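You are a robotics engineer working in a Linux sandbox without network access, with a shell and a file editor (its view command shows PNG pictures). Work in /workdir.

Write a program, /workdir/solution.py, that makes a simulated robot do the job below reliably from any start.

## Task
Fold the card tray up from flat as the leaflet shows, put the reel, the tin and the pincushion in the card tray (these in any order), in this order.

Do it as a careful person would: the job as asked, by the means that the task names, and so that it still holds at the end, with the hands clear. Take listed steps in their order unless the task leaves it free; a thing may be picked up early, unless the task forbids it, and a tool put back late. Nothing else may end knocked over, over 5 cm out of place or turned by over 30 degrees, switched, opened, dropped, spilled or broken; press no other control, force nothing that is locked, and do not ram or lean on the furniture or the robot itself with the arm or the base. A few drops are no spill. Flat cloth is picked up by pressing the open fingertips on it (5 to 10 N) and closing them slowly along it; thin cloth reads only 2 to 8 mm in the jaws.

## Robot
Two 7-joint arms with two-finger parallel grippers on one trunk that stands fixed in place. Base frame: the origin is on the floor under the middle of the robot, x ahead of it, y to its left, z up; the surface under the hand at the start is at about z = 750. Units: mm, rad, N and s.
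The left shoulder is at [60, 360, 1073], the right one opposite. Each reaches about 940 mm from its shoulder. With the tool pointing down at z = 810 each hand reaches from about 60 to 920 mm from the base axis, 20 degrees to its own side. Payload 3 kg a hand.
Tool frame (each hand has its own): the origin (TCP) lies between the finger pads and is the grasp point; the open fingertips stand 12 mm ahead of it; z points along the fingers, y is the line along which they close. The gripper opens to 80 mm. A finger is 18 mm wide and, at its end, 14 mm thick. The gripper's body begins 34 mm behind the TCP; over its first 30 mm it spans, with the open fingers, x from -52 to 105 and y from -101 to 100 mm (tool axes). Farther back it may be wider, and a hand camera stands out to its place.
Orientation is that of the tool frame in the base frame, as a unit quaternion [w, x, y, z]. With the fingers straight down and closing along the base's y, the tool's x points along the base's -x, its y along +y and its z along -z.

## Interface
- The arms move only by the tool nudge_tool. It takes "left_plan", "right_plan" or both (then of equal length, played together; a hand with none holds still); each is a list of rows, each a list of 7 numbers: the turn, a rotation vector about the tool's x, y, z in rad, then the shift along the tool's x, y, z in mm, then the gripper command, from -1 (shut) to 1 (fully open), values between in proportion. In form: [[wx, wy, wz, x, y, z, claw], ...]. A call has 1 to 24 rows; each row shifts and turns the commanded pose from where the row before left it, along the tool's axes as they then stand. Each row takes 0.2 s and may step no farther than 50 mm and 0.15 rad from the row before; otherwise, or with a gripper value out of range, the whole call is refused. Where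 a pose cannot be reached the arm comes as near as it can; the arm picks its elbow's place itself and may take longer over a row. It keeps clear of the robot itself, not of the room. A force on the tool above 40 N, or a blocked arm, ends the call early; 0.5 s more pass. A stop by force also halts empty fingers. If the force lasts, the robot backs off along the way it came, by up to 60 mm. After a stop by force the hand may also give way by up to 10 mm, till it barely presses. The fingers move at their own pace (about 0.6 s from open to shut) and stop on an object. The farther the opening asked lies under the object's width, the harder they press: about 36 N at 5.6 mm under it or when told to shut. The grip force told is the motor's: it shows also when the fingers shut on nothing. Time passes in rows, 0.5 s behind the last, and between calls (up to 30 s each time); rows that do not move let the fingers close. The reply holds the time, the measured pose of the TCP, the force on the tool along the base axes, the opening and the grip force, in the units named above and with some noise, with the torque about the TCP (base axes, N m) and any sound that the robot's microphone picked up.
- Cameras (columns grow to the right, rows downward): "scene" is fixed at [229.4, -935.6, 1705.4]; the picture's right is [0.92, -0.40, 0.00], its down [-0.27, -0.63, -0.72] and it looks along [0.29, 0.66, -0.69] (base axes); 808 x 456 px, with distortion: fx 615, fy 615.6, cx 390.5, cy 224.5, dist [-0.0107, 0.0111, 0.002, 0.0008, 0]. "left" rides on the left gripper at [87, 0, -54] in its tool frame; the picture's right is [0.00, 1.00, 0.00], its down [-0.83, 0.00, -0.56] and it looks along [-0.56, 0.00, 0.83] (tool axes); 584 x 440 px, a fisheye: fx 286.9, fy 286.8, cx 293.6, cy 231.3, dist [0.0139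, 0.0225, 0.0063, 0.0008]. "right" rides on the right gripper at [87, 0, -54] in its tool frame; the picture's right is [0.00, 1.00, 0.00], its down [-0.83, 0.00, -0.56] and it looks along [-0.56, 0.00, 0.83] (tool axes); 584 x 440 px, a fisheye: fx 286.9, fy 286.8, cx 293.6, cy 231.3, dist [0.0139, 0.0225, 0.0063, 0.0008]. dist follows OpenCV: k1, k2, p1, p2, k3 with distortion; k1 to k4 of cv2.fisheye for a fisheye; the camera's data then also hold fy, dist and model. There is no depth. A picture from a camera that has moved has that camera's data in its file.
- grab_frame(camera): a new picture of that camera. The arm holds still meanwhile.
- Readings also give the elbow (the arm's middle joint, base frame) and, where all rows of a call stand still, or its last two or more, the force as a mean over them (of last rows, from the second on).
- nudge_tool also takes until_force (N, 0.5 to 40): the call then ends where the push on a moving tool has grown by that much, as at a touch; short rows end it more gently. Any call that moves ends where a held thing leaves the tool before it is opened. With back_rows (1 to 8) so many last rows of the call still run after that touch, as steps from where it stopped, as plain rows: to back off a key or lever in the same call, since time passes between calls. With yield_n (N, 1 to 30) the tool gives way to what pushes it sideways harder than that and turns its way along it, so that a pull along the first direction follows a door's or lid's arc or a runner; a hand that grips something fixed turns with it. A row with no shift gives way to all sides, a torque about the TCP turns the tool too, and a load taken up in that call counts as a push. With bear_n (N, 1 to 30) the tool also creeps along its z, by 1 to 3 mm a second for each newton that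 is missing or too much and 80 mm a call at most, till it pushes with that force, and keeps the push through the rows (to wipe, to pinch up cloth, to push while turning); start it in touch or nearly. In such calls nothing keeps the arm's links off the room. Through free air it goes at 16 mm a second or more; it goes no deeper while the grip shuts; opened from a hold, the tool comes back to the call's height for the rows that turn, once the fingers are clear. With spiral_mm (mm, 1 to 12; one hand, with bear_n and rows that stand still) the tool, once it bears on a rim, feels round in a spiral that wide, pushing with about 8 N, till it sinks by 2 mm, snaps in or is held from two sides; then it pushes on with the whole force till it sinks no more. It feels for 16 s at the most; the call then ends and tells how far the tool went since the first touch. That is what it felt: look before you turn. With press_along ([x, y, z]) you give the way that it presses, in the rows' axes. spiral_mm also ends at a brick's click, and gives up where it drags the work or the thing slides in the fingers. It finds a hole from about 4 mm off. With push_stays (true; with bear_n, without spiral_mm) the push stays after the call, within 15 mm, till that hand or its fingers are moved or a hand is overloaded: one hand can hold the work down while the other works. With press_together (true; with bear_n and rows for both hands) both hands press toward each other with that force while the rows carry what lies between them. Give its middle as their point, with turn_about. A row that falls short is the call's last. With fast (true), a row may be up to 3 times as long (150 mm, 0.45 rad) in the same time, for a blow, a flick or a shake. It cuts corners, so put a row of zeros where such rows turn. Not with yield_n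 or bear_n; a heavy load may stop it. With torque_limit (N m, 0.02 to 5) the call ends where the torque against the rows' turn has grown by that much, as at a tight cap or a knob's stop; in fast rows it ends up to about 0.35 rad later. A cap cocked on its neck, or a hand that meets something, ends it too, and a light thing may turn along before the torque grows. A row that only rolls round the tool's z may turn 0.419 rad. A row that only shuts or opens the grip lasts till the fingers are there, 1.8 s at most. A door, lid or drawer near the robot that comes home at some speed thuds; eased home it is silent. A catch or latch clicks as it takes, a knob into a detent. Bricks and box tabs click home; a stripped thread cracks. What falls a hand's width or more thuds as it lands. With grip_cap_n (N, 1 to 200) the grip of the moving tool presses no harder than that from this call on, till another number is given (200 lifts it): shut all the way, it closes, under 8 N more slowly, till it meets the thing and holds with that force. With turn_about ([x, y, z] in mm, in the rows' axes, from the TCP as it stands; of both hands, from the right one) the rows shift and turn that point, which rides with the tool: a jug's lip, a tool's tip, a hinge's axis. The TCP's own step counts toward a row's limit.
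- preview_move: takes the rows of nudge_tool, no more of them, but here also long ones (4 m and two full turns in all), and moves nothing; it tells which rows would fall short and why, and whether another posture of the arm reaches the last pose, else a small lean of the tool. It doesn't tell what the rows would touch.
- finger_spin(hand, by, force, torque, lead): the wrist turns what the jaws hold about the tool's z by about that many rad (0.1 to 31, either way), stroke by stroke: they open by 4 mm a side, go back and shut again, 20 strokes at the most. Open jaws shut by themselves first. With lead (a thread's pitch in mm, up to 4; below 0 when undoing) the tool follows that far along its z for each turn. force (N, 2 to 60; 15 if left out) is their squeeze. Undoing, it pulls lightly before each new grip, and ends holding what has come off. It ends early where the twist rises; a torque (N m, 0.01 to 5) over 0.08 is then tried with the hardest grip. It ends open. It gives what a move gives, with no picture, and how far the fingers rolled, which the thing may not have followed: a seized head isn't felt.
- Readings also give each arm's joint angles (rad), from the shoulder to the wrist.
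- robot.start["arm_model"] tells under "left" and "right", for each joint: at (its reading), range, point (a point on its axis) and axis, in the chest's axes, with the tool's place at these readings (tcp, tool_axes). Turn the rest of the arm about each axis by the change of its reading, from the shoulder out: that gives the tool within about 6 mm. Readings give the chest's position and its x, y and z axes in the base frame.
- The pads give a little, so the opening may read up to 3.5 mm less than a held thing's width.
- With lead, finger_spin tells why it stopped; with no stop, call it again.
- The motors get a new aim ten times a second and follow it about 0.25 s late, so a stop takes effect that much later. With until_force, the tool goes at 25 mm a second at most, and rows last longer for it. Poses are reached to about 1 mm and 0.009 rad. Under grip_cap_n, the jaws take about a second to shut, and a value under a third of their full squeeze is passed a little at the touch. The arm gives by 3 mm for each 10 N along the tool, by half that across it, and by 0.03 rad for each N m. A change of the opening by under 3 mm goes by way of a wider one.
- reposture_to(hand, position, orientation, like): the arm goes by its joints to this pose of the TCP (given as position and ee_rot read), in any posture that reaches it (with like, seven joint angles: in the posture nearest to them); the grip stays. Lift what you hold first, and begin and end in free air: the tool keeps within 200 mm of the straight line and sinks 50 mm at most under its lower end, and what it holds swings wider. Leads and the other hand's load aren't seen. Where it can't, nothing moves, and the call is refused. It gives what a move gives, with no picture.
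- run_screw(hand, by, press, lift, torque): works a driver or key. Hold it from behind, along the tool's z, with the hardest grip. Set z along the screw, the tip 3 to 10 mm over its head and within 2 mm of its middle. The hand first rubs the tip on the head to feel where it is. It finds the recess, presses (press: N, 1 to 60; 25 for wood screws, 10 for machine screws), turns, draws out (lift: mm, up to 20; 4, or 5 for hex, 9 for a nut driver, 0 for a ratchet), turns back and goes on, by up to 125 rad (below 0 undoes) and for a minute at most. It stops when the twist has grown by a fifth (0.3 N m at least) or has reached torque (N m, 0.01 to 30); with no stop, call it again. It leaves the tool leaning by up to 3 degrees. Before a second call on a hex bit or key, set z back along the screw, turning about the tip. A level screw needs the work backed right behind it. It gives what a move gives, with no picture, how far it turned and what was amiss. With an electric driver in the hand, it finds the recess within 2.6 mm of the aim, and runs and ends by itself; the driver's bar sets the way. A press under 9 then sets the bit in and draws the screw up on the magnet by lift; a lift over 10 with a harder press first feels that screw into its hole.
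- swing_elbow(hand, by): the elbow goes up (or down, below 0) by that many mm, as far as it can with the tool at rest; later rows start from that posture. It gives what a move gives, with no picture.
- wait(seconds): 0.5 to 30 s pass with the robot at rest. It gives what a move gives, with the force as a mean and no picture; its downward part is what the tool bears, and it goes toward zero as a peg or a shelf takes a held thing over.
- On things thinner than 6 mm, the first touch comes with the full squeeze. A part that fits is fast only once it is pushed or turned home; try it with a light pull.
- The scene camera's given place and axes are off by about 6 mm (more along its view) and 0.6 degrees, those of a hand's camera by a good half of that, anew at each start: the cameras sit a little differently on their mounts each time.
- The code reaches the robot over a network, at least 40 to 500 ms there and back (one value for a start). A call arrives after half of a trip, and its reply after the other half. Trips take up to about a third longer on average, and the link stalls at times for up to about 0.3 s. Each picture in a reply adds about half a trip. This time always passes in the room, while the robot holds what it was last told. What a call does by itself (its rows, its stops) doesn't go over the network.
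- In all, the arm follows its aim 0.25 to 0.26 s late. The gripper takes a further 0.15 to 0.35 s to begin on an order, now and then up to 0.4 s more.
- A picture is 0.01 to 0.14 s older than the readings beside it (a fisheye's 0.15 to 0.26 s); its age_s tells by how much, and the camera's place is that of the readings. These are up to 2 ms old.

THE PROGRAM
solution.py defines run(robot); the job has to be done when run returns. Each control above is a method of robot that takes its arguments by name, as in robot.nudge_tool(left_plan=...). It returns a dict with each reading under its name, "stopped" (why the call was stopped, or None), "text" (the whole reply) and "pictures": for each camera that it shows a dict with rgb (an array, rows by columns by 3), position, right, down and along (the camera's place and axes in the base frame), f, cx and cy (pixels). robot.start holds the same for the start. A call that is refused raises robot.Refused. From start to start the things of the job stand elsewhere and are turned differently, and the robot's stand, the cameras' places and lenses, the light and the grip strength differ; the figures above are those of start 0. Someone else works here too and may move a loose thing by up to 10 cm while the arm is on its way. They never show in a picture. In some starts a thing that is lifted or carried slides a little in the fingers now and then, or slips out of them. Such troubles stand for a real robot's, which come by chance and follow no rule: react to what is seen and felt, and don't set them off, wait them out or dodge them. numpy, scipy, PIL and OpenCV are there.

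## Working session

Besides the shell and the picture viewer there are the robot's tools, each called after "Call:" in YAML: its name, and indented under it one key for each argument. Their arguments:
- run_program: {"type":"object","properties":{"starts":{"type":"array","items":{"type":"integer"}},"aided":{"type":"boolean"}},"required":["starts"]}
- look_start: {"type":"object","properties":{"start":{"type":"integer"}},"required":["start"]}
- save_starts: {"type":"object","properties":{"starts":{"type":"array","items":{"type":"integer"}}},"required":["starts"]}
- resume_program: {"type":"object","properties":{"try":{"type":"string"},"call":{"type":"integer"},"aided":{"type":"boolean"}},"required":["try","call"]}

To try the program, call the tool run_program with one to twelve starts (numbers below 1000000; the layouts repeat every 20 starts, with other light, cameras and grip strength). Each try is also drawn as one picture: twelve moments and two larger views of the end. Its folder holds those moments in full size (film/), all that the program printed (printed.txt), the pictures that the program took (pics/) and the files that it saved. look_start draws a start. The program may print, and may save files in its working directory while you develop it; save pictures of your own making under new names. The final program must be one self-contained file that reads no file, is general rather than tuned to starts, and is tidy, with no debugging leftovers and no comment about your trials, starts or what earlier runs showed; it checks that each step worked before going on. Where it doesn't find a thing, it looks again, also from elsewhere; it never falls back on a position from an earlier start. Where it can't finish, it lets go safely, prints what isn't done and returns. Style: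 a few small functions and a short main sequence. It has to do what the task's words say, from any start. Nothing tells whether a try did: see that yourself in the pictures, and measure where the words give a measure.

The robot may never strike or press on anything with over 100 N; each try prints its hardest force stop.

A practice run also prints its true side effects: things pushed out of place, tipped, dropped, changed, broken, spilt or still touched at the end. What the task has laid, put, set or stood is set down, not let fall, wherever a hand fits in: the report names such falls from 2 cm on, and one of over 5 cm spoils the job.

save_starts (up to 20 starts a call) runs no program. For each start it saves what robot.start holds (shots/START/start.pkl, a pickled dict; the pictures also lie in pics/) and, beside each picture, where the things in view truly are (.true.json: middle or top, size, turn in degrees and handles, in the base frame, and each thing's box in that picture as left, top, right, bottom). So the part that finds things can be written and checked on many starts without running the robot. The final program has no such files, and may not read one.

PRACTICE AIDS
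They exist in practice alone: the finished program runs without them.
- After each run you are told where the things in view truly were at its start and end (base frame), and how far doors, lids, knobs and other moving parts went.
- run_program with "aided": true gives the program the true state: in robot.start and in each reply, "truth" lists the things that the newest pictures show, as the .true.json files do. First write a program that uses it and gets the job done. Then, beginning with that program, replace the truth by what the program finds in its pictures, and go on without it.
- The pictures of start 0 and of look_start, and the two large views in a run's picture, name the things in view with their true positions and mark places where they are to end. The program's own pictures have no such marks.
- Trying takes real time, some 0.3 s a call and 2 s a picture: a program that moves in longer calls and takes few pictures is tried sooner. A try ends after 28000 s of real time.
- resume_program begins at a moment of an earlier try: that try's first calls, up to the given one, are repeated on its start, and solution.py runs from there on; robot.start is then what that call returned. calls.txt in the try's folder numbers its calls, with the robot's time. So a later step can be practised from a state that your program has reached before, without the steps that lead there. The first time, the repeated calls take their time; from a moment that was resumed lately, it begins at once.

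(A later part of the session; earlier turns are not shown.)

```bash
cd /workdir && wc -l src/*.py && cat src/a_base.py
```

```text
  312 src/a_base.py
  279 src/b_see.py
  307 src/c_fold.py
  263 src/d_things.py
   67 src/z_dbg.py
 1228 total
"""Fold the card tray from its flat blank, then put the reel, the tin and the pincushion in it.

Lengths are mm and angles degrees. Places on the tray are given as (u, v, z): u runs along it
to the robot's left, v across it towards the robot, and z up from the table.
"""
import contextlib
import itertools
import re

import cv2
import numpy as np
from scipy import ndimage
from scipy.optimize import minimize
from scipy.spatial.transform import Rotation

HANDS = ("left", "right")
SIDE = {"left": 1, "right": -1}
OTHER = {"left": "right", "right": "left"}
UP = np.array([0.0, 0.0, 1.0])
STAY = [(None, None, None)]  # a way point is (position, axes, opening); None keeps what is

TABLE = 750.0
TIP = 12.3         # from the TCP to the fingertips
FINGER = 13.5      # thickness of a fingertip
NEAREST = 320      # from its shoulder that a hand can be, upright and at any height
VIEW = 200         # height of the TCP for a close look

CARD = 2.8         # thickness of the card
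END = 108.0        # u of the end walls' hinges
EAR = 105.0        # u of the ears' hinges
EDGE = 66.5        # v of the long walls' hinges
WALL = 58.5        # height of a wall

# name: radius, height, height of the TCP in the grasp, u of its place in the tray
THINGS = {"reel": (17, 48, 34, 0), "tin": (25, 28, 26, -58), "pincushion": (24, 34, 23, 58)}


class Trouble(Exception):
    """A step has not gone as it should."""


def expect(condition, otherwise):
    if not condition:
        raise Trouble(otherwise)


# ---------------------------------------------------------------- geometry

def sin(angle):
    return np.sin(np.radians(angle))


def cos(angle):
    return np.cos(np.radians(angle))


def turn(axis, angle):
    return Rotation.from_rotvec(np.radians(angle) * axis).as_matrix()


def bearing(vector):
    return np.degrees(np.arctan2(vector[1], vector[0]))


def apart(a, b):
    return np.hypot(a[0] - b[0], a[1] - b[1])


def facing(heading, lean=0):
    """Tool axes with the fingers down and the camera towards heading; the top leans that way."""
    out = np.array([cos(heading), sin(heading), 0.0])
    return turn(np.cross(UP, out), lean) @ np.column_stack([out, np.cross(out, UP), -UP])


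def heading_of(hand, direction):
    """The bearing of a direction, within the full turn that the hand's wrist can make."""
    least = -45 * SIDE[hand]
    return (bearing(direction) - least) % 360 + least


def shoulder(hand):
    return np.array([60.0, 360.0 * SIDE[hand], TABLE])


def within_reach(hand, point, farthest=800):
    """The point, moved towards or away from the hand's shoulder till the upright hand can be over it."""
    away = (point - shoulder(hand)) * (1, 1, 0)
    return point + away * (np.clip(np.linalg.norm(away), NEAREST, farthest) / np.linalg.norm(away) - 1)


class Frame:
    """A place and a turn on the table, as those of the tray."""

    def __init__(self, centre, yaw=0.0):
        self.centre, self.yaw = np.array([centre[0], centre[1], TABLE]), yaw % 180
        self.axes = turn(UP, self.yaw)
        self.u, self.v = self.axes[:, 0], self.axes[:, 1]
        # Each hand works on the end at its own side and on the long wall that faces its side.
        self.near, self.far = ("right", "left") if self.yaw > 90 else ("left", "right")
        self.wall = {self.near: 1, self.far: -1}

    def at(self, u, v, z):
        return self.centre + np.stack(np.broadcast_arrays(u, v, z), -1) @ self.axes.T

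    def local(self, point):
        return (point - self.centre) @ self.axes

    def outside(self, point):
        """How far the point lies outside the tray's walls; below 0, inside them."""
        return max(abs(self.local(point))[:2] - (END - 4, EDGE))

    def along(self, hand, lean=0):
        """Tool axes with jaws that close along the tray."""
        return facing(self.yaw + 90 * self.wall[hand], lean)

    def across(self, hand, lean=0):
        """Tool axes with jaws that close across the tray."""
        return facing(self.yaw + 90 - 90 * SIDE[hand], lean)

    def route(self, goal):
        """Frames in small steps from this one to the goal."""
        count = int(max(apart(goal.centre, self.centre) / 20, abs(goal.yaw - self.yaw) / 5)) + 2
        return [Frame(self.centre + k * (goal.centre - self.centre), self.yaw + k * (goal.yaw - self.yaw))
                for k in np.linspace(0, 1, count)]


# ---------------------------------------------------------------- arms

class Arms:
    """Moves the hands to poses in the base frame, keeping track of what they were told."""

    def __init__(self, robot):
        self.robot, self.reply = robot, robot.start
        self.aim = {h: (self.position(h), self.axes(h), min(self.width(h), 80.0)) for h in HANDS}
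        self.unsure = set()   # hands whose aim is only an estimate, after a push
        self.holder = None    # the hand that keeps the tray down, and its force
        self.heard = ""

    def position(self, hand):
        return np.array(self.reply[hand + "_position"], float)

    def axes(self, hand):
        return Rotation.from_quat(np.roll(self.reply[hand + "_ee_rot"], -1)).as_matrix()

    def width(self, hand):
        return self.reply[hand + "_grip_width"]

    def force(self, hand):
        return np.array(self.reply[hand + "_contact_force"], float)

    def feels(self, hand):
        """The size of the force on the hand, as a mean where its last rows stood still."""
        return np.linalg.norm(self.reply.get(hand + "_mean force", self.force(hand)))

    def shifted(self, hand, shift, opening=None):
        return self.aim[hand][0] + shift, None, opening

    def settle(self, hand):
        self.aim[hand] = (self.position(hand), self.axes(hand), self.aim[hand][2])

    def split(self, paths, step):
        """One pose a row for each hand; the hands pass their way points together."""
        poses = {h: [self.aim[h]] for h in paths}
        for points in itertools.zip_longest(*paths.values(), fillvalue=STAY[0]):
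            legs = {}
            for hand, point in zip(paths, points):
                start = poses[hand][-1]
                goal = [old if new is None else new for old, new in zip(start, point)]
                legs[hand] = (start, goal[0] - start[0],
                              Rotation.from_matrix(start[1].T @ goal[1]).as_rotvec(), goal[2] - start[2])
            rows = int(max(max(np.linalg.norm(shift) / step, np.linalg.norm(spin) / 0.14)
                           for _, shift, spin, _ in legs.values()) - 1e-6) + 1
            for hand, (start, shift, spin, widen) in legs.items():
                notches = max(1, min(rows, int(abs(widen) / 3.2)))  # the jaws take no steps under 3 mm
                poses[hand] += [(start[0] + k * shift, start[1] @ Rotation.from_rotvec(k * spin).as_matrix(),
                                 start[2] + widen * round(k * notches) / notches)
                                for k in np.arange(1, rows + 1) / rows]
        return {h: p[1:] for h, p in poses.items()}

    def row(self, hand, pose):
        position, axes, _ = self.aim[hand]
        self.aim[hand] = pose
        spin = Rotation.from_matrix(axes.T @ pose[1]).as_rotvec()
        return [float(x) for x in (*spin, *(axes.T @ (pose[0] - position)), np.clip(pose[2] / 40 - 1, -1, 1))]

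    def track(self, hand, options):
        """Bring the hand's aim up to date after a call."""
        position, axes, opening = self.aim[hand]
        if "bear_n" in options:
            way = axes @ np.array(options.get("press_along", UP))
            if options.get("press_together"):
                way = self.position(OTHER[hand]) - self.position(hand)
            way = way / np.linalg.norm(way)
            give = 0.15 * (1 + abs(way @ axes[:, 2])) * self.force(hand)
            self.aim[hand] = (position + way * (way @ (self.position(hand) - give - position)), axes, opening)
            self.unsure.add(hand)
        elif np.linalg.norm(self.force(hand)) < 2.2:
            if hand in self.unsure:
                self.settle(hand)
                self.unsure.discard(hand)
            elif np.linalg.norm(self.position(hand) - position) > 2.8:
                self.aim[hand] = (self.position(hand), axes, opening)

    def send(self, poses, options):
        """Play up to 24 rows. Returns why they were stopped, or None."""
        for hand in HANDS:
            if hand not in poses and np.linalg.norm(self.force(hand)) > 2.2:
                self.settle(hand)
                self.unsure.add(hand)
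        plans = {h + "_plan": [self.row(h, pose) for pose in rows] for h, rows in poses.items()}
        try:
            self.reply = self.robot.nudge_tool(**plans, **options)
        except self.robot.Refused as why:
            for hand in poses:
                self.settle(hand)
            raise Trouble(f"a move was refused: {why}")
        self.heard += " ".join(re.findall(r"heard:.*", self.reply["text"]))
        short = [float(mm) for mm in re.findall(r"short by ([\d.]+) mm", self.reply["text"])]
        for hand in poses:
            if self.reply["stopped"] or short:
                self.settle(hand)
                self.unsure.add(hand)
            else:
                self.track(hand, options)
        expect(max(short, default=0) < 5, "a pose is out of reach")
        return self.reply["stopped"]

    def move(self, paths, step=35, resume=0, **options):
        """Take the hands through their way points; after a stop, go on up to `resume` times.

        Returns True where a touch (until_force) ended the move.
        """
        poses = self.split(paths, step)
        for first in range(0, len(next(iter(poses.values()))), 24):
            why = self.send({h: p[first:first + 24] for h, p in poses.items()}, options)
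            if why and "until_force" in options and re.search("as much as was asked|passed its limit", why):
                return True
            if why:
                expect(resume > 0, why)
                if self.holder and "force" in why:
                    self.keep_down(*self.holder)
                done = first + int((re.findall(r"row (\d+)", why) or [1])[0]) - 1
                return self.move({h: p[done:] for h, p in poses.items()}, step, resume - 1, **options)
        return False

    def go(self, hand, *points, **options):
        return self.move({hand: list(points)}, **options)

    def both(self, path, **options):
        return self.move({h: path(h) for h in HANDS}, **options)

    def lower(self, paths, slack=0):
        """Go down where nothing should be in the way, except on the last few mm."""
        if self.move(paths, step=5, until_force=8):
            left = [self.position(h)[2] - min(p[0][2] for p in path if p[0] is not None) for h, path in paths.items()]
            expect(max(left) < slack, "something is in the way of the fingers")

    def keep_down(self, hand, force):
        self.holder = None
        self.go(hand, *STAY * 4, resume=1, bear_n=force, push_stays=True)
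        self.holder = (hand, force)

    def rise(self, hands=HANDS, height=140):
        def path(hand):
            position = self.aim[hand][0]
            clear, top = [position + UP * max(0, TABLE + z - position[2]) for z in (80, height)]
            return [(clear, None, None), (within_reach(hand, top, 1000), None, None)]

        self.move({h: path(h) for h in hands}, resume=2)

    def travel(self, goals):
        """Rise, then go through the air to a pose for each hand, turning the way that the wrists allow."""
        def halfway(hand, position, axes, _):
            headings = [heading_of(hand, a[:, 0]) for a in (self.aim[hand][1], axes)]
            return within_reach(hand, (self.aim[hand][0] + position) / 2), facing(np.mean(headings)), None

        if min(self.aim[h][0][2] for h in goals) < TABLE + 125:
            self.rise(goals)
        self.move({h: [halfway(h, *goal), goal] for h, goal in goals.items()}, step=45)
        for hand in goals:
            self.raise_elbow(hand)

    def raise_elbow(self, hand):
        """Bring a twisted arm back into one upright plane, where it leaves room for the other."""
        joints, (position, axes, _) = self.reply[hand + "_joint angles"], self.aim[hand]
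        if max(abs(joints[2]), abs(joints[4])) > 0.25:
            swing = -SIDE[hand] * np.radians(bearing(position - shoulder(hand)))
            roll = swing + SIDE[hand] * np.radians(heading_of(hand, axes[:, 0]) - 180)
            tilt = (apart(position, shoulder(hand)) - 450) / 400
            like = [float(x) for x in (swing, tilt, 0, joints[3], 0, joints[5], roll)]
            orientation = np.roll(Rotation.from_matrix(axes).as_quat(), 1).tolist()
            with contextlib.suppress(self.robot.Refused):
                self.reply = self.robot.reposture_to(hand=hand, position=position.tolist(), orientation=orientation,
                                                     like=like)

    def release(self, hands):
        """Take the push off the hands, then open them a little."""
        wider = {h: min(80, self.width(h) + 20) if self.width(h) > 1.5 else None for h in hands}
        self.move({h: [self.shifted(h, (0.25, 0.25, 0.45) * self.force(h)), *STAY, (None, None, wider[h])]
                   for h in hands}, resume=2)

    def let_go(self):
        """Open the hands, draw them back from what they push on and take them up; the holder goes last."""
        groups = [[OTHER[self.holder[0]]], [self.holder[0]]] if self.holder else [HANDS]
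        self.holder = None
        for hands in groups:
            self.release(hands)
            for _ in range(10):
                pushes = {h: self.force(h) * (1, 1, 0) for h in hands if apart(self.force(h), (0, 0)) > 2.5}
                if pushes:
                    self.move({h: [self.shifted(h, 10 * f / np.linalg.norm(f))] for h, f in pushes.items()}, resume=1)
            self.rise(hands, 170)
```

```bash
cd /workdir && cat src/c_fold.py
```

```text
# ---------------------------------------------------------------- folding

def touch_table(arms, hand):
    """Feel for the table with the fingertips and stay just clear of it."""
    depth = arms.aim[hand][0][2] - (TABLE + TIP - 2.5)
    if arms.go(hand, arms.shifted(hand, -UP * depth), step=1, until_force=2):
        expect(arms.position(hand)[2] < TABLE + TIP + 2.2, "the fingers have come down on the card")
    else:  # the fingers are beyond the table's edge
        arms.go(hand, arms.shifted(hand, UP * (TABLE + TIP + 0.3 - arms.position(hand)[2])))


def span(arms, way):
    return abs((arms.position("left") - arms.position("right")) @ way)


def clamp(arms, pusher, way, force, width):
    """Push the card against the other hand, then raise the force between the two by stages."""
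    for stage in np.linspace(0, force, int(np.ceil(force / 9)) + 1)[1:]:
        for _ in range(3):
            if stage < 10:
                along = [float(x) for x in way @ arms.aim[pusher][1]]
                arms.go(pusher, *STAY * 5, resume=2, bear_n=float(stage), press_along=along)
            else:
                arms.both(lambda h: STAY * 5, resume=2, bear_n=float(stage), press_together=True)
            if -arms.force(pusher) @ way > 0.6 * stage:
                break
        expect(abs(span(arms, way) - width) < 8, "the card is not between the hands")


def slide_blank(scene, spot):
    """Take the blank between the two hands by the ends of its near ears and slide it to the spot."""
    arms, tray = scene.arms, clear_space(scene, spot)

    def beside_ear(frame, hand, u, z):
        return frame.at(SIDE[hand] * u, 90, z), frame.across(hand, -2), 0

    arms.travel({h: beside_ear(tray, h, 190, 140) for h in HANDS})
    arms.both(lambda h: [beside_ear(tray, h, 183, 65)])
    arms.lower({h: [beside_ear(tray, h, 183, 18)] for h in HANDS})
    for hand in HANDS:
        touch_table(arms, hand)
    clamp(arms, tray.near, -SIDE[tray.near] * tray.u, 8, 350)
    arms.both(lambda h: STAY * 2 + [arms.shifted(h, 6 * UP)] + STAY * 2, step=1.5, bear_n=9, press_together=True)
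    arms.both(lambda h: STAY * 5, bear_n=15, press_together=True)
    tray = Frame(tray.at(np.mean([tray.local(arms.position(h))[0] for h in HANDS]), 0, 0), tray.yaw)
    grips = {h: tray.local(arms.aim[h][0]) for h in HANDS}
    scene.tray = spot
    arms.both(lambda h: [(f.at(*grips[h]), f.across(h, -2), None) for f in tray.route(spot)] + STAY * 2,
              step=12, bear_n=15, press_together=True)
    arms.both(lambda h: [beside_ear(spot, h, 188, 20), beside_ear(spot, h, 192, 140)], step=20, resume=1)
    tray = scene.locate_tray()
    expect(apart(tray.centre, spot.centre) < 15 and abs(tray.yaw - spot.yaw) < 5, "the blank has not come along")


def at_wall(tray, hand, v, z, lean, u=0):
    """The pose that has the open fingertips' inner edge at v and z, outside the hand's long wall."""
    axes = tray.along(hand, lean)
    return tray.at(SIDE[hand] * u, tray.wall[hand] * v, z) - axes @ (-9, 0, TIP), axes, 80


def come_to_walls(arms, tray, v):
    arms.travel({h: at_wall(tray, h, 135, 125, 0, 90) for h in HANDS})
    arms.both(lambda h: [at_wall(tray, h, v[h], 70, 0)])


def crease_walls(scene, stages, least):
    """Squeeze the blank between its long edges and lift these, so that the long walls start to fold.

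    Each stage is a force and the height that the edges are lifted to with it.
    """
    def inward(z):
        return WALL - np.sqrt(WALL ** 2 - z ** 2)

    arms, tray = scene.arms, clear_space(scene)
    flat, height = min(map(scene.wall_angle, HANDS)) < 3 or scene.flat, 0
    come_to_walls(arms, tray, dict.fromkeys(HANDS, 132))
    arms.lower({h: [at_wall(tray, h, 131, 5 if flat else 3.5, -3 if flat else 0)] + STAY for h in HANDS})
    for hand in HANDS if flat else ():
        touch_table(arms, hand)
    clamp(arms, tray.far, tray.v, stages[0][0], 266)
    scene.flat = False
    for force, top in stages:
        arms.both(lambda h: [arms.shifted(h, UP * (z - height) - tray.wall[h] * tray.v * (inward(z) - inward(height)))
                             for z in range(height + 2, top + 1, 2)] + STAY, bear_n=force, press_together=True)
        height = top
    expect(abs(arms.force(tray.near) @ tray.v) > 5, "the long edges have slipped off the fingers")
    arms.both(lambda h: [arms.shifted(h, tray.wall[h] * tray.v * (8 + inward(height)) - UP * 0.55 * height),
                         at_wall(tray, h, 142, 20, 0)], step=8, resume=1)
    scene.locate_tray()
    expect(min(map(scene.wall_angle, HANDS)) >= least, "a long wall has sprung back flat")


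def bend_wall(scene, hand):
    """Push the hand's long wall up and far past upright, so that it stays standing.

    The fingers follow the wall's arc, at first leaning over it so that its edge cannot ride up them.
    The other hand waits low at the other side of the tray and keeps it in place.
    """
    def on_wall(angle, clear=0):
        lean = np.interp(angle, (45, 70, 92, 135), (0, -10, -10, 25))
        below = np.interp(angle, (50, 75, 135), (10, 13, 20))
        slope, bite = max(angle, 90 - lean), np.interp(angle - rest, (0, 25), (3.5, 0))
        v = EDGE + WALL * cos(angle) + CARD / 2 * sin(angle) - below * cos(slope)
        z = CARD / 2 * (1 - cos(angle)) + WALL * sin(angle) - below * sin(slope)
        return at_wall(tray, hand, v - bite + clear, max(z, 3), lean)

    arms, tray, other = scene.arms, clear_space(scene), OTHER[hand]
    rest, other_rest = min(scene.wall_angle(hand), 60), scene.wall_angle(other)
    edge_v = EDGE + WALL * cos(other_rest)
    stop = [(110, 24, 10), (82, 23, 20), (74, 22, 20), (66, 21, 20), (66, 15, 20)] if other_rest > 55 else \
           [(133, 4, 0), (edge_v + 6, 4, 0), (edge_v + 2, 4, 0), (edge_v - 2, 4, 0), (edge_v - 2, 4, 0)]
    stop = [at_wall(tray, other, *place) for place in stop]
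    come_to_walls(arms, tray, {hand: 133, other: 110 if other_rest > 55 else 133})
    arms.lower({hand: [on_wall(rest, 15)], other: stop[:1]})
    arms.move({hand: [on_wall(rest, clear) for clear in (8, 4, 0)] + STAY, other: stop[1:4]}, step=10)
    arms.move({hand: [on_wall(a) for a in np.linspace(rest, 75, 8)[1:]] + STAY * 2, other: stop[3:4] * 2 + stop[4:]}, step=5)
    for angles in ((85, 95, 105, 115, 125), (133,), (141,), (148,)):
        arms.move({hand: [on_wall(a) for a in angles] + STAY * 2, other: STAY}, step=5)
    arms.move({hand: [on_wall(a) for a in (125, 105, 85)] + [at_wall(tray, hand, 112, 35, 15)], other: stop[2::-1]},
              step=12, resume=1)
    arms.both(lambda h: [at_wall(tray, h, 135, 125, 0, 60)])
    scene.locate_tray()
    expect(scene.wall_angle(hand) > 65, "the long wall does not stand")


def pinch_wall(arms, tray, hand, ready):
    """Take the hand's long wall in its jaws; the other hand comes to the pose `ready`."""
    def astride(v, z):
        return tray.at(SIDE[hand] * 78, tray.wall[hand] * v, z), tray.across(hand), 60

    arms.travel({hand: astride(73, 130), OTHER[hand]: (within_reach(OTHER[hand], ready[0]), *ready[1:])})
    arms.go(hand, astride(73, 85))
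    arms.lower({hand: [astride(72, 50), astride(67, 35)]})
    arms.go(hand, (None, None, 0))
    expect(1.5 < arms.width(hand) < 4.5, "the long wall is not in the jaws")


def hold_wall(arms, tray, hand, ready):
    pinch_wall(arms, tray, hand, ready)
    arms.keep_down(hand, 14)


def pull_tray(scene, hand):
    """Where the open end is too near the robot or the table's edge, slide the tray towards the closed end."""
    def roomy(point):
        return apart(point, shoulder(OTHER[hand])) > 370 and scene.table.room("top", point) > 15

    arms, tray = scene.arms, clear_space(scene)
    pull = next((d for d in range(0, 80, 20) if roomy(tray.at(SIDE[hand] * (d - 250), 0, 0))), 80)
    if pull:
        pinch_wall(arms, tray, hand, arms.aim[OTHER[hand]])
        goal = scene.tray = Frame(tray.at(SIDE[hand] * pull, 0, 0), tray.yaw)
        arms.go(hand, arms.shifted(hand, goal.centre - tray.centre), step=10)
        arms.let_go()
        expect(apart(scene.locate_tray().centre, goal.centre) < 15, "the tray has not come along")


def fold_ears(scene, hand):
    """Sweep the two ears at the hand's end inwards, well past square, with the shut fingers."""
    def finger(u, v, z):
        axes = tray.across(hand, 10)
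        return tray.at(SIDE[hand] * u, v, z) - TIP * axes[:, 2], axes, 0

    def on_ear(wall, hinge, angle, z=30):
        clear = FINGER * abs(cos(angle)) + 9 * sin(angle) + 1.5
        return finger(EAR + 42 * cos(angle) + clear * sin(angle),
                      wall * (hinge - 42 * sin(angle) + clear * cos(angle)), z)

    arms, tray = scene.arms, clear_space(scene)
    hold_wall(arms, tray, OTHER[hand], finger(160, 0, 125))
    for wall, hinge, outside in ((-tray.wall[hand], EDGE, 95), (tray.wall[hand], 72, 108)):
        arms.go(hand, finger(147, wall * outside, 80))
        arms.lower({hand: [finger(147, wall * outside, 30)]})
        arms.go(hand, *[on_ear(wall, hinge, a) for a in (*range(0, 160, 15), 162)], *STAY * 2, step=7, resume=1)
        arms.go(hand, *[on_ear(wall, hinge, a) for a in (130, 110, 90, 70, 55)], on_ear(wall, hinge, 55, 80),
                step=12, resume=1)
    arms.let_go()
    scene.locate_tray()
    expect(scene.ears_folded(hand), "an ear has not stayed folded")


def at_end(tray, hand, u, z, lean, opening):
    """The pose that has the middle between the fingertips at u and z; the top leans outward."""
    axes = turn(np.cross(UP, SIDE[hand] * tray.u), lean) @ tray.along(hand)
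    return tray.at(SIDE[hand] * u, 0, z) - TIP * axes[:, 2], axes, opening


def at_flap(tray, hand, u, z):
    """The pose that has the shut fingertips' inner edge at u and z."""
    return at_end(tray, hand, u + FINGER, z, 0, 0)


def around_flap(tray, hand, outer, inner):
    """The pose that has the pad of the outer fingertip at one (u, z) and that of the inner at another."""
    gap = np.subtract(outer, inner)
    return at_end(tray, hand, *np.add(outer, inner) / 2, -bearing(gap), np.hypot(*gap))


def on_inner_wall(angle, length):
    """(u, z) on the inner wall, this far from the fold, when it has come this far from upright."""
    return 104 - length * sin(angle) + CARD / 2 * cos(angle), 65 + length * cos(angle) + CARD / 2 * sin(angle)


def start_flap(arms, tray, hand):
    """Press on the flap's edge and swing it up, so that afterwards the fingers can get under it."""
    def outward(angle):
        return SIDE[hand] * tray.u * cos(angle) + UP * sin(angle)

    def press(path, force, angle):
        along = [float(x) for x in -outward(angle) @ arms.aim[hand][1]]
        arms.go(hand, *path, resume=2, bear_n=force, press_along=along)
        return arms.force(hand) @ outward(angle - 45) > 1.5

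    arms.go(hand, at_flap(tray, hand, 237, 55))
    arms.lower({hand: [at_flap(tray, hand, 237, 5)] + STAY})
    touch_table(arms, hand)
    if press([arms.shifted(hand, UP * 0.5)] + STAY * 6, 6, 0) or press(STAY * 4, 6, 0):  # else it is up already
        for start, end in ((0, 20), (20, 40), (40, 60)):
            arc = [arms.shifted(hand, 63 * (outward(a) - outward(start))) for a in np.linspace(start, end, 8)[1:]]
            press(arc + STAY, 9, (start + end) / 2)
        arms.go(hand, at_flap(tray, hand, 222, 38), at_flap(tray, hand, 242, 22), step=8)


def raise_flap(arms, tray, hand):
    """Sweep the flap up against the ears, bend it over, and get its fold between the fingers."""
    def sweep(*places, step=8):
        arms.go(hand, *[at_flap(tray, hand, *place) for place in places], *STAY * 4, step=step, resume=1)

    def straddle(*places):
        arms.go(hand, *[around_flap(tray, hand, *place) for place in places], *STAY * 2, step=7, resume=2)

    angles = np.arange(2, 76, 8)
    radii = np.interp(angles, (2, 12, 45, 75), (121, 111, 95, 92))
    sweep((240, 4), *zip(END + radii * cos(angles), radii * sin(angles)), (108, 87), (75, 82))
    astride = ((118, 50), on_inner_wall(70, 36)), ((111, 49), on_inner_wall(82, 35))
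    if arms.feels(hand) > 1.2:
        straddle(((150, 82), (88, 82)), ((140, 50), (85, 79)))
        straddle(*astride)
    else:  # a flap that is bent over already takes a lower sweep, and bears on the fingers only later
        sweep((75, 125), (200, 125), (200, 69), step=30)
        sweep((92, 69))
        straddle(((170, 70), (105, 70)), ((158, 40), (104, 69)), ((136, 45), (97, 68)), ((123, 50), (84, 72)))
        straddle(*astride, ((110, 44), on_inner_wall(100, 33)), ((110, 38), on_inner_wall(122, 33)))


def draw_walls_in(arms, tray, hand):
    """Press on the two ears at the hand's end and draw them together, so that both long walls stand upright.

    The jaws then ease off, since walls that lean inward jam the flap at the other end. The ears are
    also drawn past square: one that stuck out would block the flap at this end.
    """
    def over_ears(z):
        return tray.at(SIDE[hand] * 109, 0, z + TIP), tray.across(hand), 80

    arms.holder = None
    arms.release([hand])
    arms.rise([hand], 90)
    arms.go(hand, over_ears(78), over_ears(68), *STAY)
    arms.go(hand, *STAY * 8, resume=1, bear_n=7)
    expect(arms.feels(hand) > 2, "the ears are not felt")
    for opening in (70, 60, 50, 40):
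        arms.go(hand, arms.shifted(hand, -UP - 2.6 * SIDE[hand] * tray.u, opening), *STAY * 2, resume=1)
        arms.keep_down(hand, 10)
    arms.go(hand, (None, None, 46), *STAY * 2, resume=1)
    arms.keep_down(hand, 8)


def tuck_flap(arms, tray, hand):
    """Turn the inner wall down into the tray and pinch it against the ears."""
    for z, angle in ((44, 100), (38, 125), (34, 150)):
        arms.go(hand, around_flap(tray, hand, (110, z), on_inner_wall(angle, 33)), *STAY * 2, step=5, resume=3)
    arms.go(hand, at_end(tray, hand, 98, 19, 0, 26), *STAY * 2, step=4, resume=3)
    arms.go(hand, at_end(tray, hand, 104.5, 19, 0, 0), *STAY * 4, step=2, resume=3)
    expect(arms.width(hand) > 6, "the flap is not between the fingers")


def press_home(arms, hand):
    """Press on the fold with the palm, the jaws just loose on its three layers. Returns whether the tabs click."""
    for opening in (9.2, 8.0, 9.8):
        arms.go(hand, (None, None, arms.width(hand) + 4), *STAY, resume=2)
        arms.go(hand, (None, None, opening), *STAY * 3, resume=2)
        if arms.width(hand) < 13:  # else the tabs are still dragging over the floor
            for force in (15, 30, 2):
                arms.go(hand, *STAY * 5, resume=2, bear_n=force)
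        if arms.heard.count("click") >= 2:
            return True
    return False


def close_end(scene, hand):
    """Roll the flap at the hand's end over the ears and lock it in the floor."""
    arms, tray = scene.arms, clear_space(scene)
    hold_wall(arms, tray, OTHER[hand], at_flap(tray, hand, 237, 125))
    start_flap(arms, tray, hand)
    raise_flap(arms, tray, hand)
    if not scene.closed:
        draw_walls_in(arms, tray, OTHER[hand])
    arms.heard = ""
    tuck_flap(arms, tray, hand)
    for _ in range(5):
        if press_home(arms, hand):
            scene.closed.append(hand)
            return arms.let_go()
        if not scene.closed:
            draw_walls_in(arms, tray, OTHER[hand])
    raise Trouble("the tabs have not clicked")
```

```bash
cd /workdir && cat src/d_things.py src/z_dbg.py; cat dev/b.sh dev/l.sh dev/w.sh dev/sum.sh dev/y.sh
```

```text
# ---------------------------------------------------------------- making room

# Boxes about the tray's middle that the card and the hands sweep: half length, half width, underside.
SLIDING = ((233, 69, 0), (195, 127, 0), (215, 195, 44), (292, 120, 44))
FOLDING = ((272, 75, 0), (175, 135, 0), (62, 200, 0), (355, 35, 44), (275, 110, 44), (105, 175, 44), (30, 250, 44))
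# (u, v) of the farthest points that the card and the hands reach, and of those that need the table.
REACHES = np.array([(235, 65), (170, 112), (160, 145), (325, 5), (90, 147), (15, 222)])
FOOTING = np.array([(47, 155), (255, 0), (110, 70)])


def in_the_way(name, point, route, margin):
    """Would the thing, at this point, hinder sliding the blank along the route or folding it at the end?"""
    radius, height = THINGS[name][:2]
    for frame, boxes in [(f, SLIDING) for f in route if len(route) > 1] + [(route[-1], FOLDING)]:
        u, v, _ = abs(frame.local(point))
        if any(np.hypot(max(0, u - a), max(0, v - b)) < radius + margin and height > z for a, b, z in boxes):
            return True
    return False


def choose_spot(scene):
    """Where to fold: clear of all else, and so placed and turned that each arm has a long wall of its own."""
    def lack(kind, frame, points):
        u, v = np.vstack([points * signs for signs in itertools.product((1, -1), repeat=2)]).T
        return max(0, 14 - scene.table.room(kind, frame.at(u, v, 0)).min())

    def cost(spot):
        route = scene.tray.route(spot)
        crowded = sum(in_the_way(name, point, route[::3] + [spot], 20) for name, point in scene.things.items())
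        return (8 * lack("leaflet", spot, REACHES) + 3 * lack("top", spot, FOOTING) + 60 * crowded
                + ((spot.centre[0] - 540) / 12) ** 2 + 0.5 * abs(spot.yaw - scene.tray.yaw))

    return min((Frame((x, y), yaw) for x in range(420, 665, 5) for y, yaw in ((45, 55), (-45, 125))), key=cost)


def choose_parking(scene, name, hand, route):
    """The nearest free place on the table for a thing that is in the way."""
    points = grid((300, 800), (-700, 700), 15.0).reshape(-1, 3)
    points = points[(scene.table.room("top", points) > 55) & (scene.table.room("leaflet", points) > 120)]
    points = points[SIDE[hand] * (points[:, 1] - scene.things[name][1]) > -60]
    for point in sorted(points, key=lambda p: apart(p, scene.things[name])):
        if (NEAREST + 30 < apart(point, shoulder(hand)) < 720 and not in_the_way(name, point, route, 45)
                and all(apart(point, p) > 95 for other, p in scene.things.items() if other != name)):
            return point
    raise Trouble(f"there is no room for the {name}")


def clear_space(scene, spot=None):
    """Find the tray, and set aside whatever stands in the way of the work on it."""
    while True:
        tray = scene.locate_tray()
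        route = tray.route(spot) if spot else [tray]
        blocking = [name for name, point in scene.things.items() if in_the_way(name, point, route, 20 if spot else 0)
                    and not any(SIDE[hand] * tray.local(point)[0] > END + 25 for hand in scene.closed)]
        if not blocking:
            return tray
        for name in sorted(blocking, key=lambda n: -apart(scene.things[n], tray.centre)):
            attempt(set_aside, scene, name, route)


# ---------------------------------------------------------------- the things

def hand_for(scene, name):
    if name not in scene.things:
        scene.search(name)
    return "left" if scene.things[name][1] > 0 else "right"


def gap(scene, name, point):
    """The room between a point and the nearest of the other things or the tray's walls."""
    gaps = [apart(point, p) - THINGS[n][0] for n, p in scene.things.items() if n != name]
    return min(gaps + [abs(scene.tray.outside(point)) - 4 if scene.closed else 99])


def lean_for(hand, point):
    """The lean of the tool that it takes to reach a very far or a very near point."""
    lean = np.interp(apart(point, shoulder(hand)), (220, 330, 770, 870), (-26, 0, 0, 24))
    return lean if abs(lean) > 4 else 0


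def grasp_heading(scene, name, hand, point):
    """A heading that keeps the fingers off the thing's neighbours, and the hand off the leaflet."""
    def merit(heading):
        x, y, _ = facing(heading).T
        fingers = [point + (THINGS[name][0] + k) * way * y for k in (15, 28) for way in (1, -1)]
        body = [point + 100 * y, point - 100 * y, point + 105 * x, point - 50 * x]
        room = min(20, *(gap(scene, name, f) - 11 for f in fingers), scene.table.room("leaflet", body).min() - 20)
        return room - abs(heading - usual) / 30

    usual, choices = heading_of(hand, SIDE[hand] * scene.tray.u), 180 - SIDE[hand] * np.arange(-60, 151, 10)
    if lean_for(hand, point):
        usual = heading_of(hand, shoulder(hand) - point)
        choices = usual + np.arange(-20, 21, 10)
    return max(choices, key=merit)


def locate_thing(scene, name):
    """Find the thing from close by. Returns the hand for it, its place and the heading to grasp it with."""
    for _ in range(4):
        hand = hand_for(scene, name)
        guess = scene.things[name]
        scene.look(hand, guess, grasp_heading(scene, name, hand, guess))
        if not scene.shows(name):
            scene.search(name)
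        elif apart(scene.things[name], guess) < 40:
            return hand, scene.things[name], grasp_heading(scene, name, hand, scene.things[name])
    raise Trouble(f"the {name} is not found from close by")


def holds(arms, hand, name):
    return abs(arms.width(hand) - 2 * THINGS[name][0] + 2) < 9 and arms.reply[hand + "_finger_force"] > 5


def pick_up(scene, name, hand, point, heading):
    """Grasp the thing from above and lift it a little."""
    arms, (radius, _, grasp, _) = scene.arms, THINGS[name]
    arms.travel({hand: (point + UP * 125, facing(heading, lean_for(hand, point)), min(80, 2 * radius + 30))})
    scene.grab(hand)
    expect(scene.shows(name) and apart(scene.things[name], point) < 9, f"the {name} has moved")
    arms.go(hand, (point + UP * 75, None, None))
    arms.lower({hand: [(point + UP * grasp, None, None)] + STAY}, slack=6)
    arms.go(hand, (None, None, 0))
    expect(holds(arms, hand, name), f"the {name} is not in the jaws")
    scene.load = (name, hand, point)
    arms.go(hand, arms.shifted(hand, 14 * UP), *STAY * 2, step=8)
    expect(holds(arms, hand, name), f"the {name} has slipped out")


def carry(scene, name, hand, goal, heading):
    """Take the held thing to above the goal: low while the way is free, then over what is in it."""
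    def pose(share, height):
        return (start + share * (goal - start) + UP * (THINGS[name][2] + height),
                turn(UP, share * (heading - heading_of(hand, axes[:, 0]))) @ axes, None)

    def free(share):
        point = pose(share, 0)[0]
        return gap(scene, name, point) > 55 and scene.tray.outside(point) > 0 and scene.table.room("top", point) > 20

    arms, (start, axes, _) = scene.arms, scene.arms.aim[hand]
    start = np.array([*start[:2], TABLE])
    low = [0, *itertools.takewhile(free, np.linspace(0, 1, 41))][-1]
    height = 14 if low == 1 else 78
    arms.go(hand, pose(low / 2, 14), pose(low, 14), pose(low, height), pose((low + 1) / 2, height), pose(1, height),
            *STAY, step=25)
    expect(holds(arms, hand, name), f"the {name} has slipped out")
    scene.things[name] = goal


def set_down(scene, name, hand):
    """Lower the held thing till it stands, and open."""
    arms, grasp = scene.arms, THINGS[name][2]
    arms.go(hand, arms.shifted(hand, -UP * (arms.aim[hand][0][2] - TABLE - grasp + 6)), step=3, until_force=3)
    expect(arms.position(hand)[2] < TABLE + grasp + 22, f"the {name} has come down on something")
    scene.load = None
    arms.go(hand, (None, None, min(80, arms.width(hand) + 14)), *STAY)
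    arms.rise([hand])


def set_aside(scene, name, route):
    hand, point, heading = locate_thing(scene, name)
    goal = choose_parking(scene, name, hand, route)
    pick_up(scene, name, hand, point, heading)
    carry(scene, name, hand, goal, heading if lean_for(hand, point) else grasp_heading(scene, name, hand, goal))
    set_down(scene, name, hand)
    locate_thing(scene, name)


def choose_place(scene, name):
    """The thing's own place in the tray or, if another thing is there, the nearest with room."""
    def merit(point):
        return min(8, gap(scene, name, point) - radius) - apart(point, scene.tray.at(u, 0, 0)) / 30

    radius, _, _, u = THINGS[name]
    return max((scene.tray.at(a, b, 0) for a in range(-66, 67, 2) for b in (-10, 0, 10)), key=merit)


def packed(scene):
    return [n for n in scene.seen if len(scene.closed) == 2 and scene.tray.outside(scene.things[n]) < -10]


def put_in(scene, name):
    tray = scene.locate_tray(hand_for(scene, name))
    hand, point, heading = locate_thing(scene, name)
    if lean_for(hand, point):
        set_aside(scene, name, [tray])
        hand, point, heading = locate_thing(scene, name)
    pick_up(scene, name, hand, point, heading)
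    carry(scene, name, hand, choose_place(scene, name), heading_of(hand, SIDE[hand] * tray.u))
    set_down(scene, name, hand)
    scene.locate_tray(hand)
    expect(name in packed(scene), f"the {name} is not in the tray")


# ---------------------------------------------------------------- the job

def let_go_safely(scene):
    """Set a thing down that is still held, from high up back where it came from; then open and rise."""
    arms, load, scene.load = scene.arms, scene.load, None
    if load:
        name, hand, origin = load
        with contextlib.suppress(Trouble):
            arms.go(hand, *STAY * 3)
            if holds(arms, hand, name) and arms.position(hand)[2] > TABLE + THINGS[name][2] + 20:
                arms.rise([hand], THINGS[name][2] + 78)
                arms.go(hand, (origin + UP * (THINGS[name][2] + 78), None, None), step=25)
            scene.things[name] = np.array([*arms.position(hand)[:2], TABLE])
            if holds(arms, hand, name):
                set_down(scene, name, hand)
    with contextlib.suppress(Trouble):
        arms.let_go()


def attempt(step, scene, *details):
    """Do a step; where it goes wrong, let go and begin it again."""
    for left in reversed(range(6)):
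        try:
            return step(scene, *details)
        except Trouble as trouble:
            print(f"{step.__name__}: {trouble}")
            let_go_safely(scene)
            if not left:
                raise


def get_bearings(scene):
    scene.survey()
    scene.tray = scene.table.find_blank()
    for hand in HANDS:
        scene.calibrate(hand)


def fold_tray(scene):
    spot = choose_spot(scene)
    attempt(slide_blank, scene, spot)
    attempt(crease_walls, scene, [(27, 24)], 0)
    attempt(crease_walls, scene, [(26, 16), (18, 32)], 13)
    for step in (bend_wall, fold_ears):
        for hand in (spot.near, spot.far):
            attempt(step, scene, hand)
    attempt(close_end, scene, spot.near)
    attempt(pull_tray, scene, spot.near)
    attempt(close_end, scene, spot.far)


def fill_tray(scene):
    """Put in each thing that is not seen in the tray; one that fails does not hold up the others."""
    for name in 2 * list(THINGS):
        if name not in packed(scene):
            with contextlib.suppress(Trouble):
                attempt(put_in, scene, name)


def run(robot):
    scene = Scene(Arms(robot))
    with contextlib.suppress(Trouble):
        attempt(get_bearings, scene)
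        fold_tray(scene)
        fill_tray(scene)
    undone = [f"the {name} is not in the tray" for name in THINGS if name not in packed(scene)]
    if len(scene.closed) < 2:
        undone.insert(0, "the tray is not folded")
    print("Not done: " + "; ".join(undone) if undone else "The tray is folded and the three things are in it.")

# ================= debug layer
import json as _json, time as _time
np.set_printoptions(precision=1,suppress=True,linewidth=170)
VERBOSE=False; _T={}; _log=open('log.txt','w'); _shots=[]; _jl=open('joints.txt','w')
def _p(*a): print(*a,file=_log,flush=True)
def _take(rep):
    t=rep.get('truth')
    if t:
        if isinstance(t,dict): t=t.get('things',t)
        for x in _T.values(): x['old']=True
        for x in t: _T[x['name']]=x
def _angles():
    return ' '.join(''.join(w[0] for w in n[10:].split()).upper()+'=%d'%t['now']+('?' if t.get('old') else '') for n,t in sorted(_T.items()) if 'now' in t and abs(t['now'])>0.9)
class _Robot:
    def __init__(s,r): s.r=r; s.start=r.start; s.Refused=r.Refused; s.n=0; _take(r.start); s.scene=None
    def nudge_tool(s,**k):
        import sys
        f=sys._getframe(1); names=[]
        while f:
            if f.f_code.co_name not in ('send','move','go','both','attempt','<lambda>','<dictcomp>','<listcomp>','run','_run0','w'): names.append(f.f_code.co_name)
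            f=f.f_back
        rep=s.r.nudge_tool(**k); s.n+=1; F=s.scene.tray or Frame((0,0),0)
        ex=[l[:200] for l in rep['text'].split('\n') if not l.startswith(('stops so far','left_','right_','clock','chest','left joints allow','right joints allow')) and 'as much as was asked' not in l]
        _p(s.n,'<'.join(names[:2]),{a:(round(b,1) if isinstance(b,float) else b) for a,b in k.items() if 'plan' not in a and a!='press_along'} or '',' | '.join(f"{h[0]}{'*' if h+'_plan' in k else ''} p{F.local(np.array(rep[h+'_position']))} F{np.array(rep[h+'_contact_force'])@F.axes} w{rep[h+'_grip_width']} g{rep[h+'_finger_force']:.0f}" for h in HANDS),ex or '')
        print(s.n,names[0],*rep['left_joint angles'],*rep['right_joint angles'],*rep['left_elbow'],*rep['right_elbow'],file=_jl,flush=True)
        return rep
    def reposture_to(s,**k):
        h=k['hand']; old=s.scene.arms.reply
        try: rep=s.r.reposture_to(**k)
        except s.Refused as e: _p('   REPOSTURE refused',k,e); raise
        s.n+=1; _p(s.n,'reposture',h,np.round(old[h+'_joint angles'],2).tolist(),'->',np.round(rep[h+'_joint angles'],2).tolist(),'err',np.array(rep[h+'_position'])-k['position'],'dt %.1f'%(rep['clock']-old['clock']),rep['stopped'] or '',rep['text'] if VERBOSE else ''); return rep
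    def grab_frame(s,camera):
        rep=s.r.grab_frame(camera=camera); s.n+=1; _take(rep); sc=s.scene
        d=rep['pictures'][camera]; cv2.imwrite(f'shot_{s.n:03d}.png',np.asarray(d['rgb'])[...,::-1])
        _json.dump({'cam':{k:(np.asarray(v).tolist()) for k,v in d.items() if k!='rgb'},'hand':camera,'truth':_T,'closed':sc.closed,'shift':(sc.arms.axes(camera)@sc.error[camera]).tolist() if camera in HANDS else 0,'guess':[*sc.tray.centre[:2],sc.tray.yaw] if sc.tray else None},open(f'shot_{s.n:03d}.json','w'))
        _p(s.n,'LOOK',camera,_angles()); return rep
_S0=Scene.__init__
def _init(s,arms): _S0(s,arms); arms.robot.scene=s
Scene.__init__=_init
_fit0=fit_marks; CHEAT=False
def fit_marks(picture,guess,marks,reach):
    F,fit=_fit0(picture,guess,marks,reach); t=_T.get('card tray')
    e=f" err {(F.centre-t['centre'])@F.axes[:,:2]} {(F.yaw-t['yaw']+90)%180-90:.1f}" if t else ''
    _p('   FIT',reach,F.centre[:2],round(F.yaw,1),round(fit,2),e)
    return F,fit
_ef0=Scene.ears_folded
def _ef(s,hand):
    _p('   EARS',[[round(float(max(contrast(s.picture,s.tray,ear_marks(h,wall,*a))[0] for a in itertools.product(range(65,90,5),range(70,110,4)))),2) for wall in (1,-1)] for h in (hand,OTHER[hand])]); return _ef0(s,hand)
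Scene.ears_folded=_ef
_wa0=Scene.wall_angle
def _wa(s,hand):
    a=_wa0(s,hand); _p('   WALL',hand,a,round(float(contrast(s.picture,s.tray,wall_marks(s.tray.wall[hand],a))[0]),2)); return a
Scene.wall_angle=_wa
_sh0=Scene.shows
def _sh(s,name):
    r=_sh0(s,name); t=_T.get(name); _p('   SHOWS',name,r,s.things[name][:2],'err',(s.things[name]-t['centre'])[:2] if t and not t.get('old') else None, 'tilt %s'%t.get('tilt') if t and t.get('tilt') else ''); return r
Scene.shows=_sh
_att0=attempt
def attempt(step,scene,*d):
    _p('=====',step.__name__,[x for x in d if isinstance(x,(str,bool))],'t',scene.arms.reply['clock'],{n:p[:2] for n,p in scene.things.items()},*[f'{x.centre[:2]} {x.yaw}' for x in d if isinstance(x,Frame)])
    return _att0(step,scene,*d)
_e0=Trouble.__init__
def _einit(s,*a): _e0(s,*a); _p('   TROUBLE',*a)
Trouble.__init__=_einit
_run0=run
def run(robot): _run0(_Robot(robot))
#!/bin/bash
# b.sh [dbg [extra]] : build solution.py
cd /workdir/src; cat a_base.py b_see.py c_fold.py d_things.py > ../solution.py
if [ "$1" = dbg ]; then cat z_dbg.py >> ../solution.py; [ -n "$2" ] && echo -e "$2" >> ../solution.py; fi
python3 -c "compile(open('/workdir/solution.py').read(),'s','exec')"
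#!/bin/bash
# l.sh [dir] : compact log of the newest (or given) run
d=${1:-$(ls -d /workdir/runs/* | tail -1)}
grep -v SHOWS $d/log.txt | sed -E "s/<module><_run_code//; s/<<module>//; s/<close_end//; s/'//g; s/ +/ /g; s/\[ /[/g; s/ LBE=[0-9]+ LFE=[0-9]+//" | cut -c1-${W:-190}
#!/bin/bash
# w.sh [dir]: only the moving hand
W=300 /workdir/dev/l.sh $1 | grep -vE "travel|grab<|rise<|release<|pinch_wall|reposture" | sed -E 's/ \| [lr] p\[[^]]*\] F\[[^]]*\] w[0-9.]+ g[0-9]+//; s/ [lr] p[^|]*\|//' | cut -c1-${W:-150}
#!/bin/bash
# sum.sh RUN : short account of each start
for d in /workdir/runs/$1_start*; do echo "## $d"; grep -E "=====|TROUBLE|out of reach|stopped in|refused|thud|EARS" $d/log.txt | sed -E 's/\{.reel.*\}//; s/ l\*? p\[.*g[0-9]+ \[/ [/; s/the force on the tool passed its limit at/F>/; s/\(the readings are.*//' | awk '/=====/{s=$2 $3; next} /EARS/{split($0,a,/[][, ]+/); if(a[3]<0.55||a[4]<0.55) print "  ",s,$0; next} {print "  ",s,$0}' | cut -c1-200; echo "   set_aside: $(grep -c '===== set_aside' $d/log.txt); $(grep LOOK $d/log.txt | tail -1 | cut -d' ' -f4-)"; tail -1 $d/printed.txt; done
#!/bin/bash
# y.sh RUNDIR CALL HAND FILE
cd /workdir; dev/b.sh dbg; python3 dev/res.py $1 $2 >> solution.py; echo "HAND='$3'" >> solution.py; cat dev/y0.py $4 >> solution.py
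```

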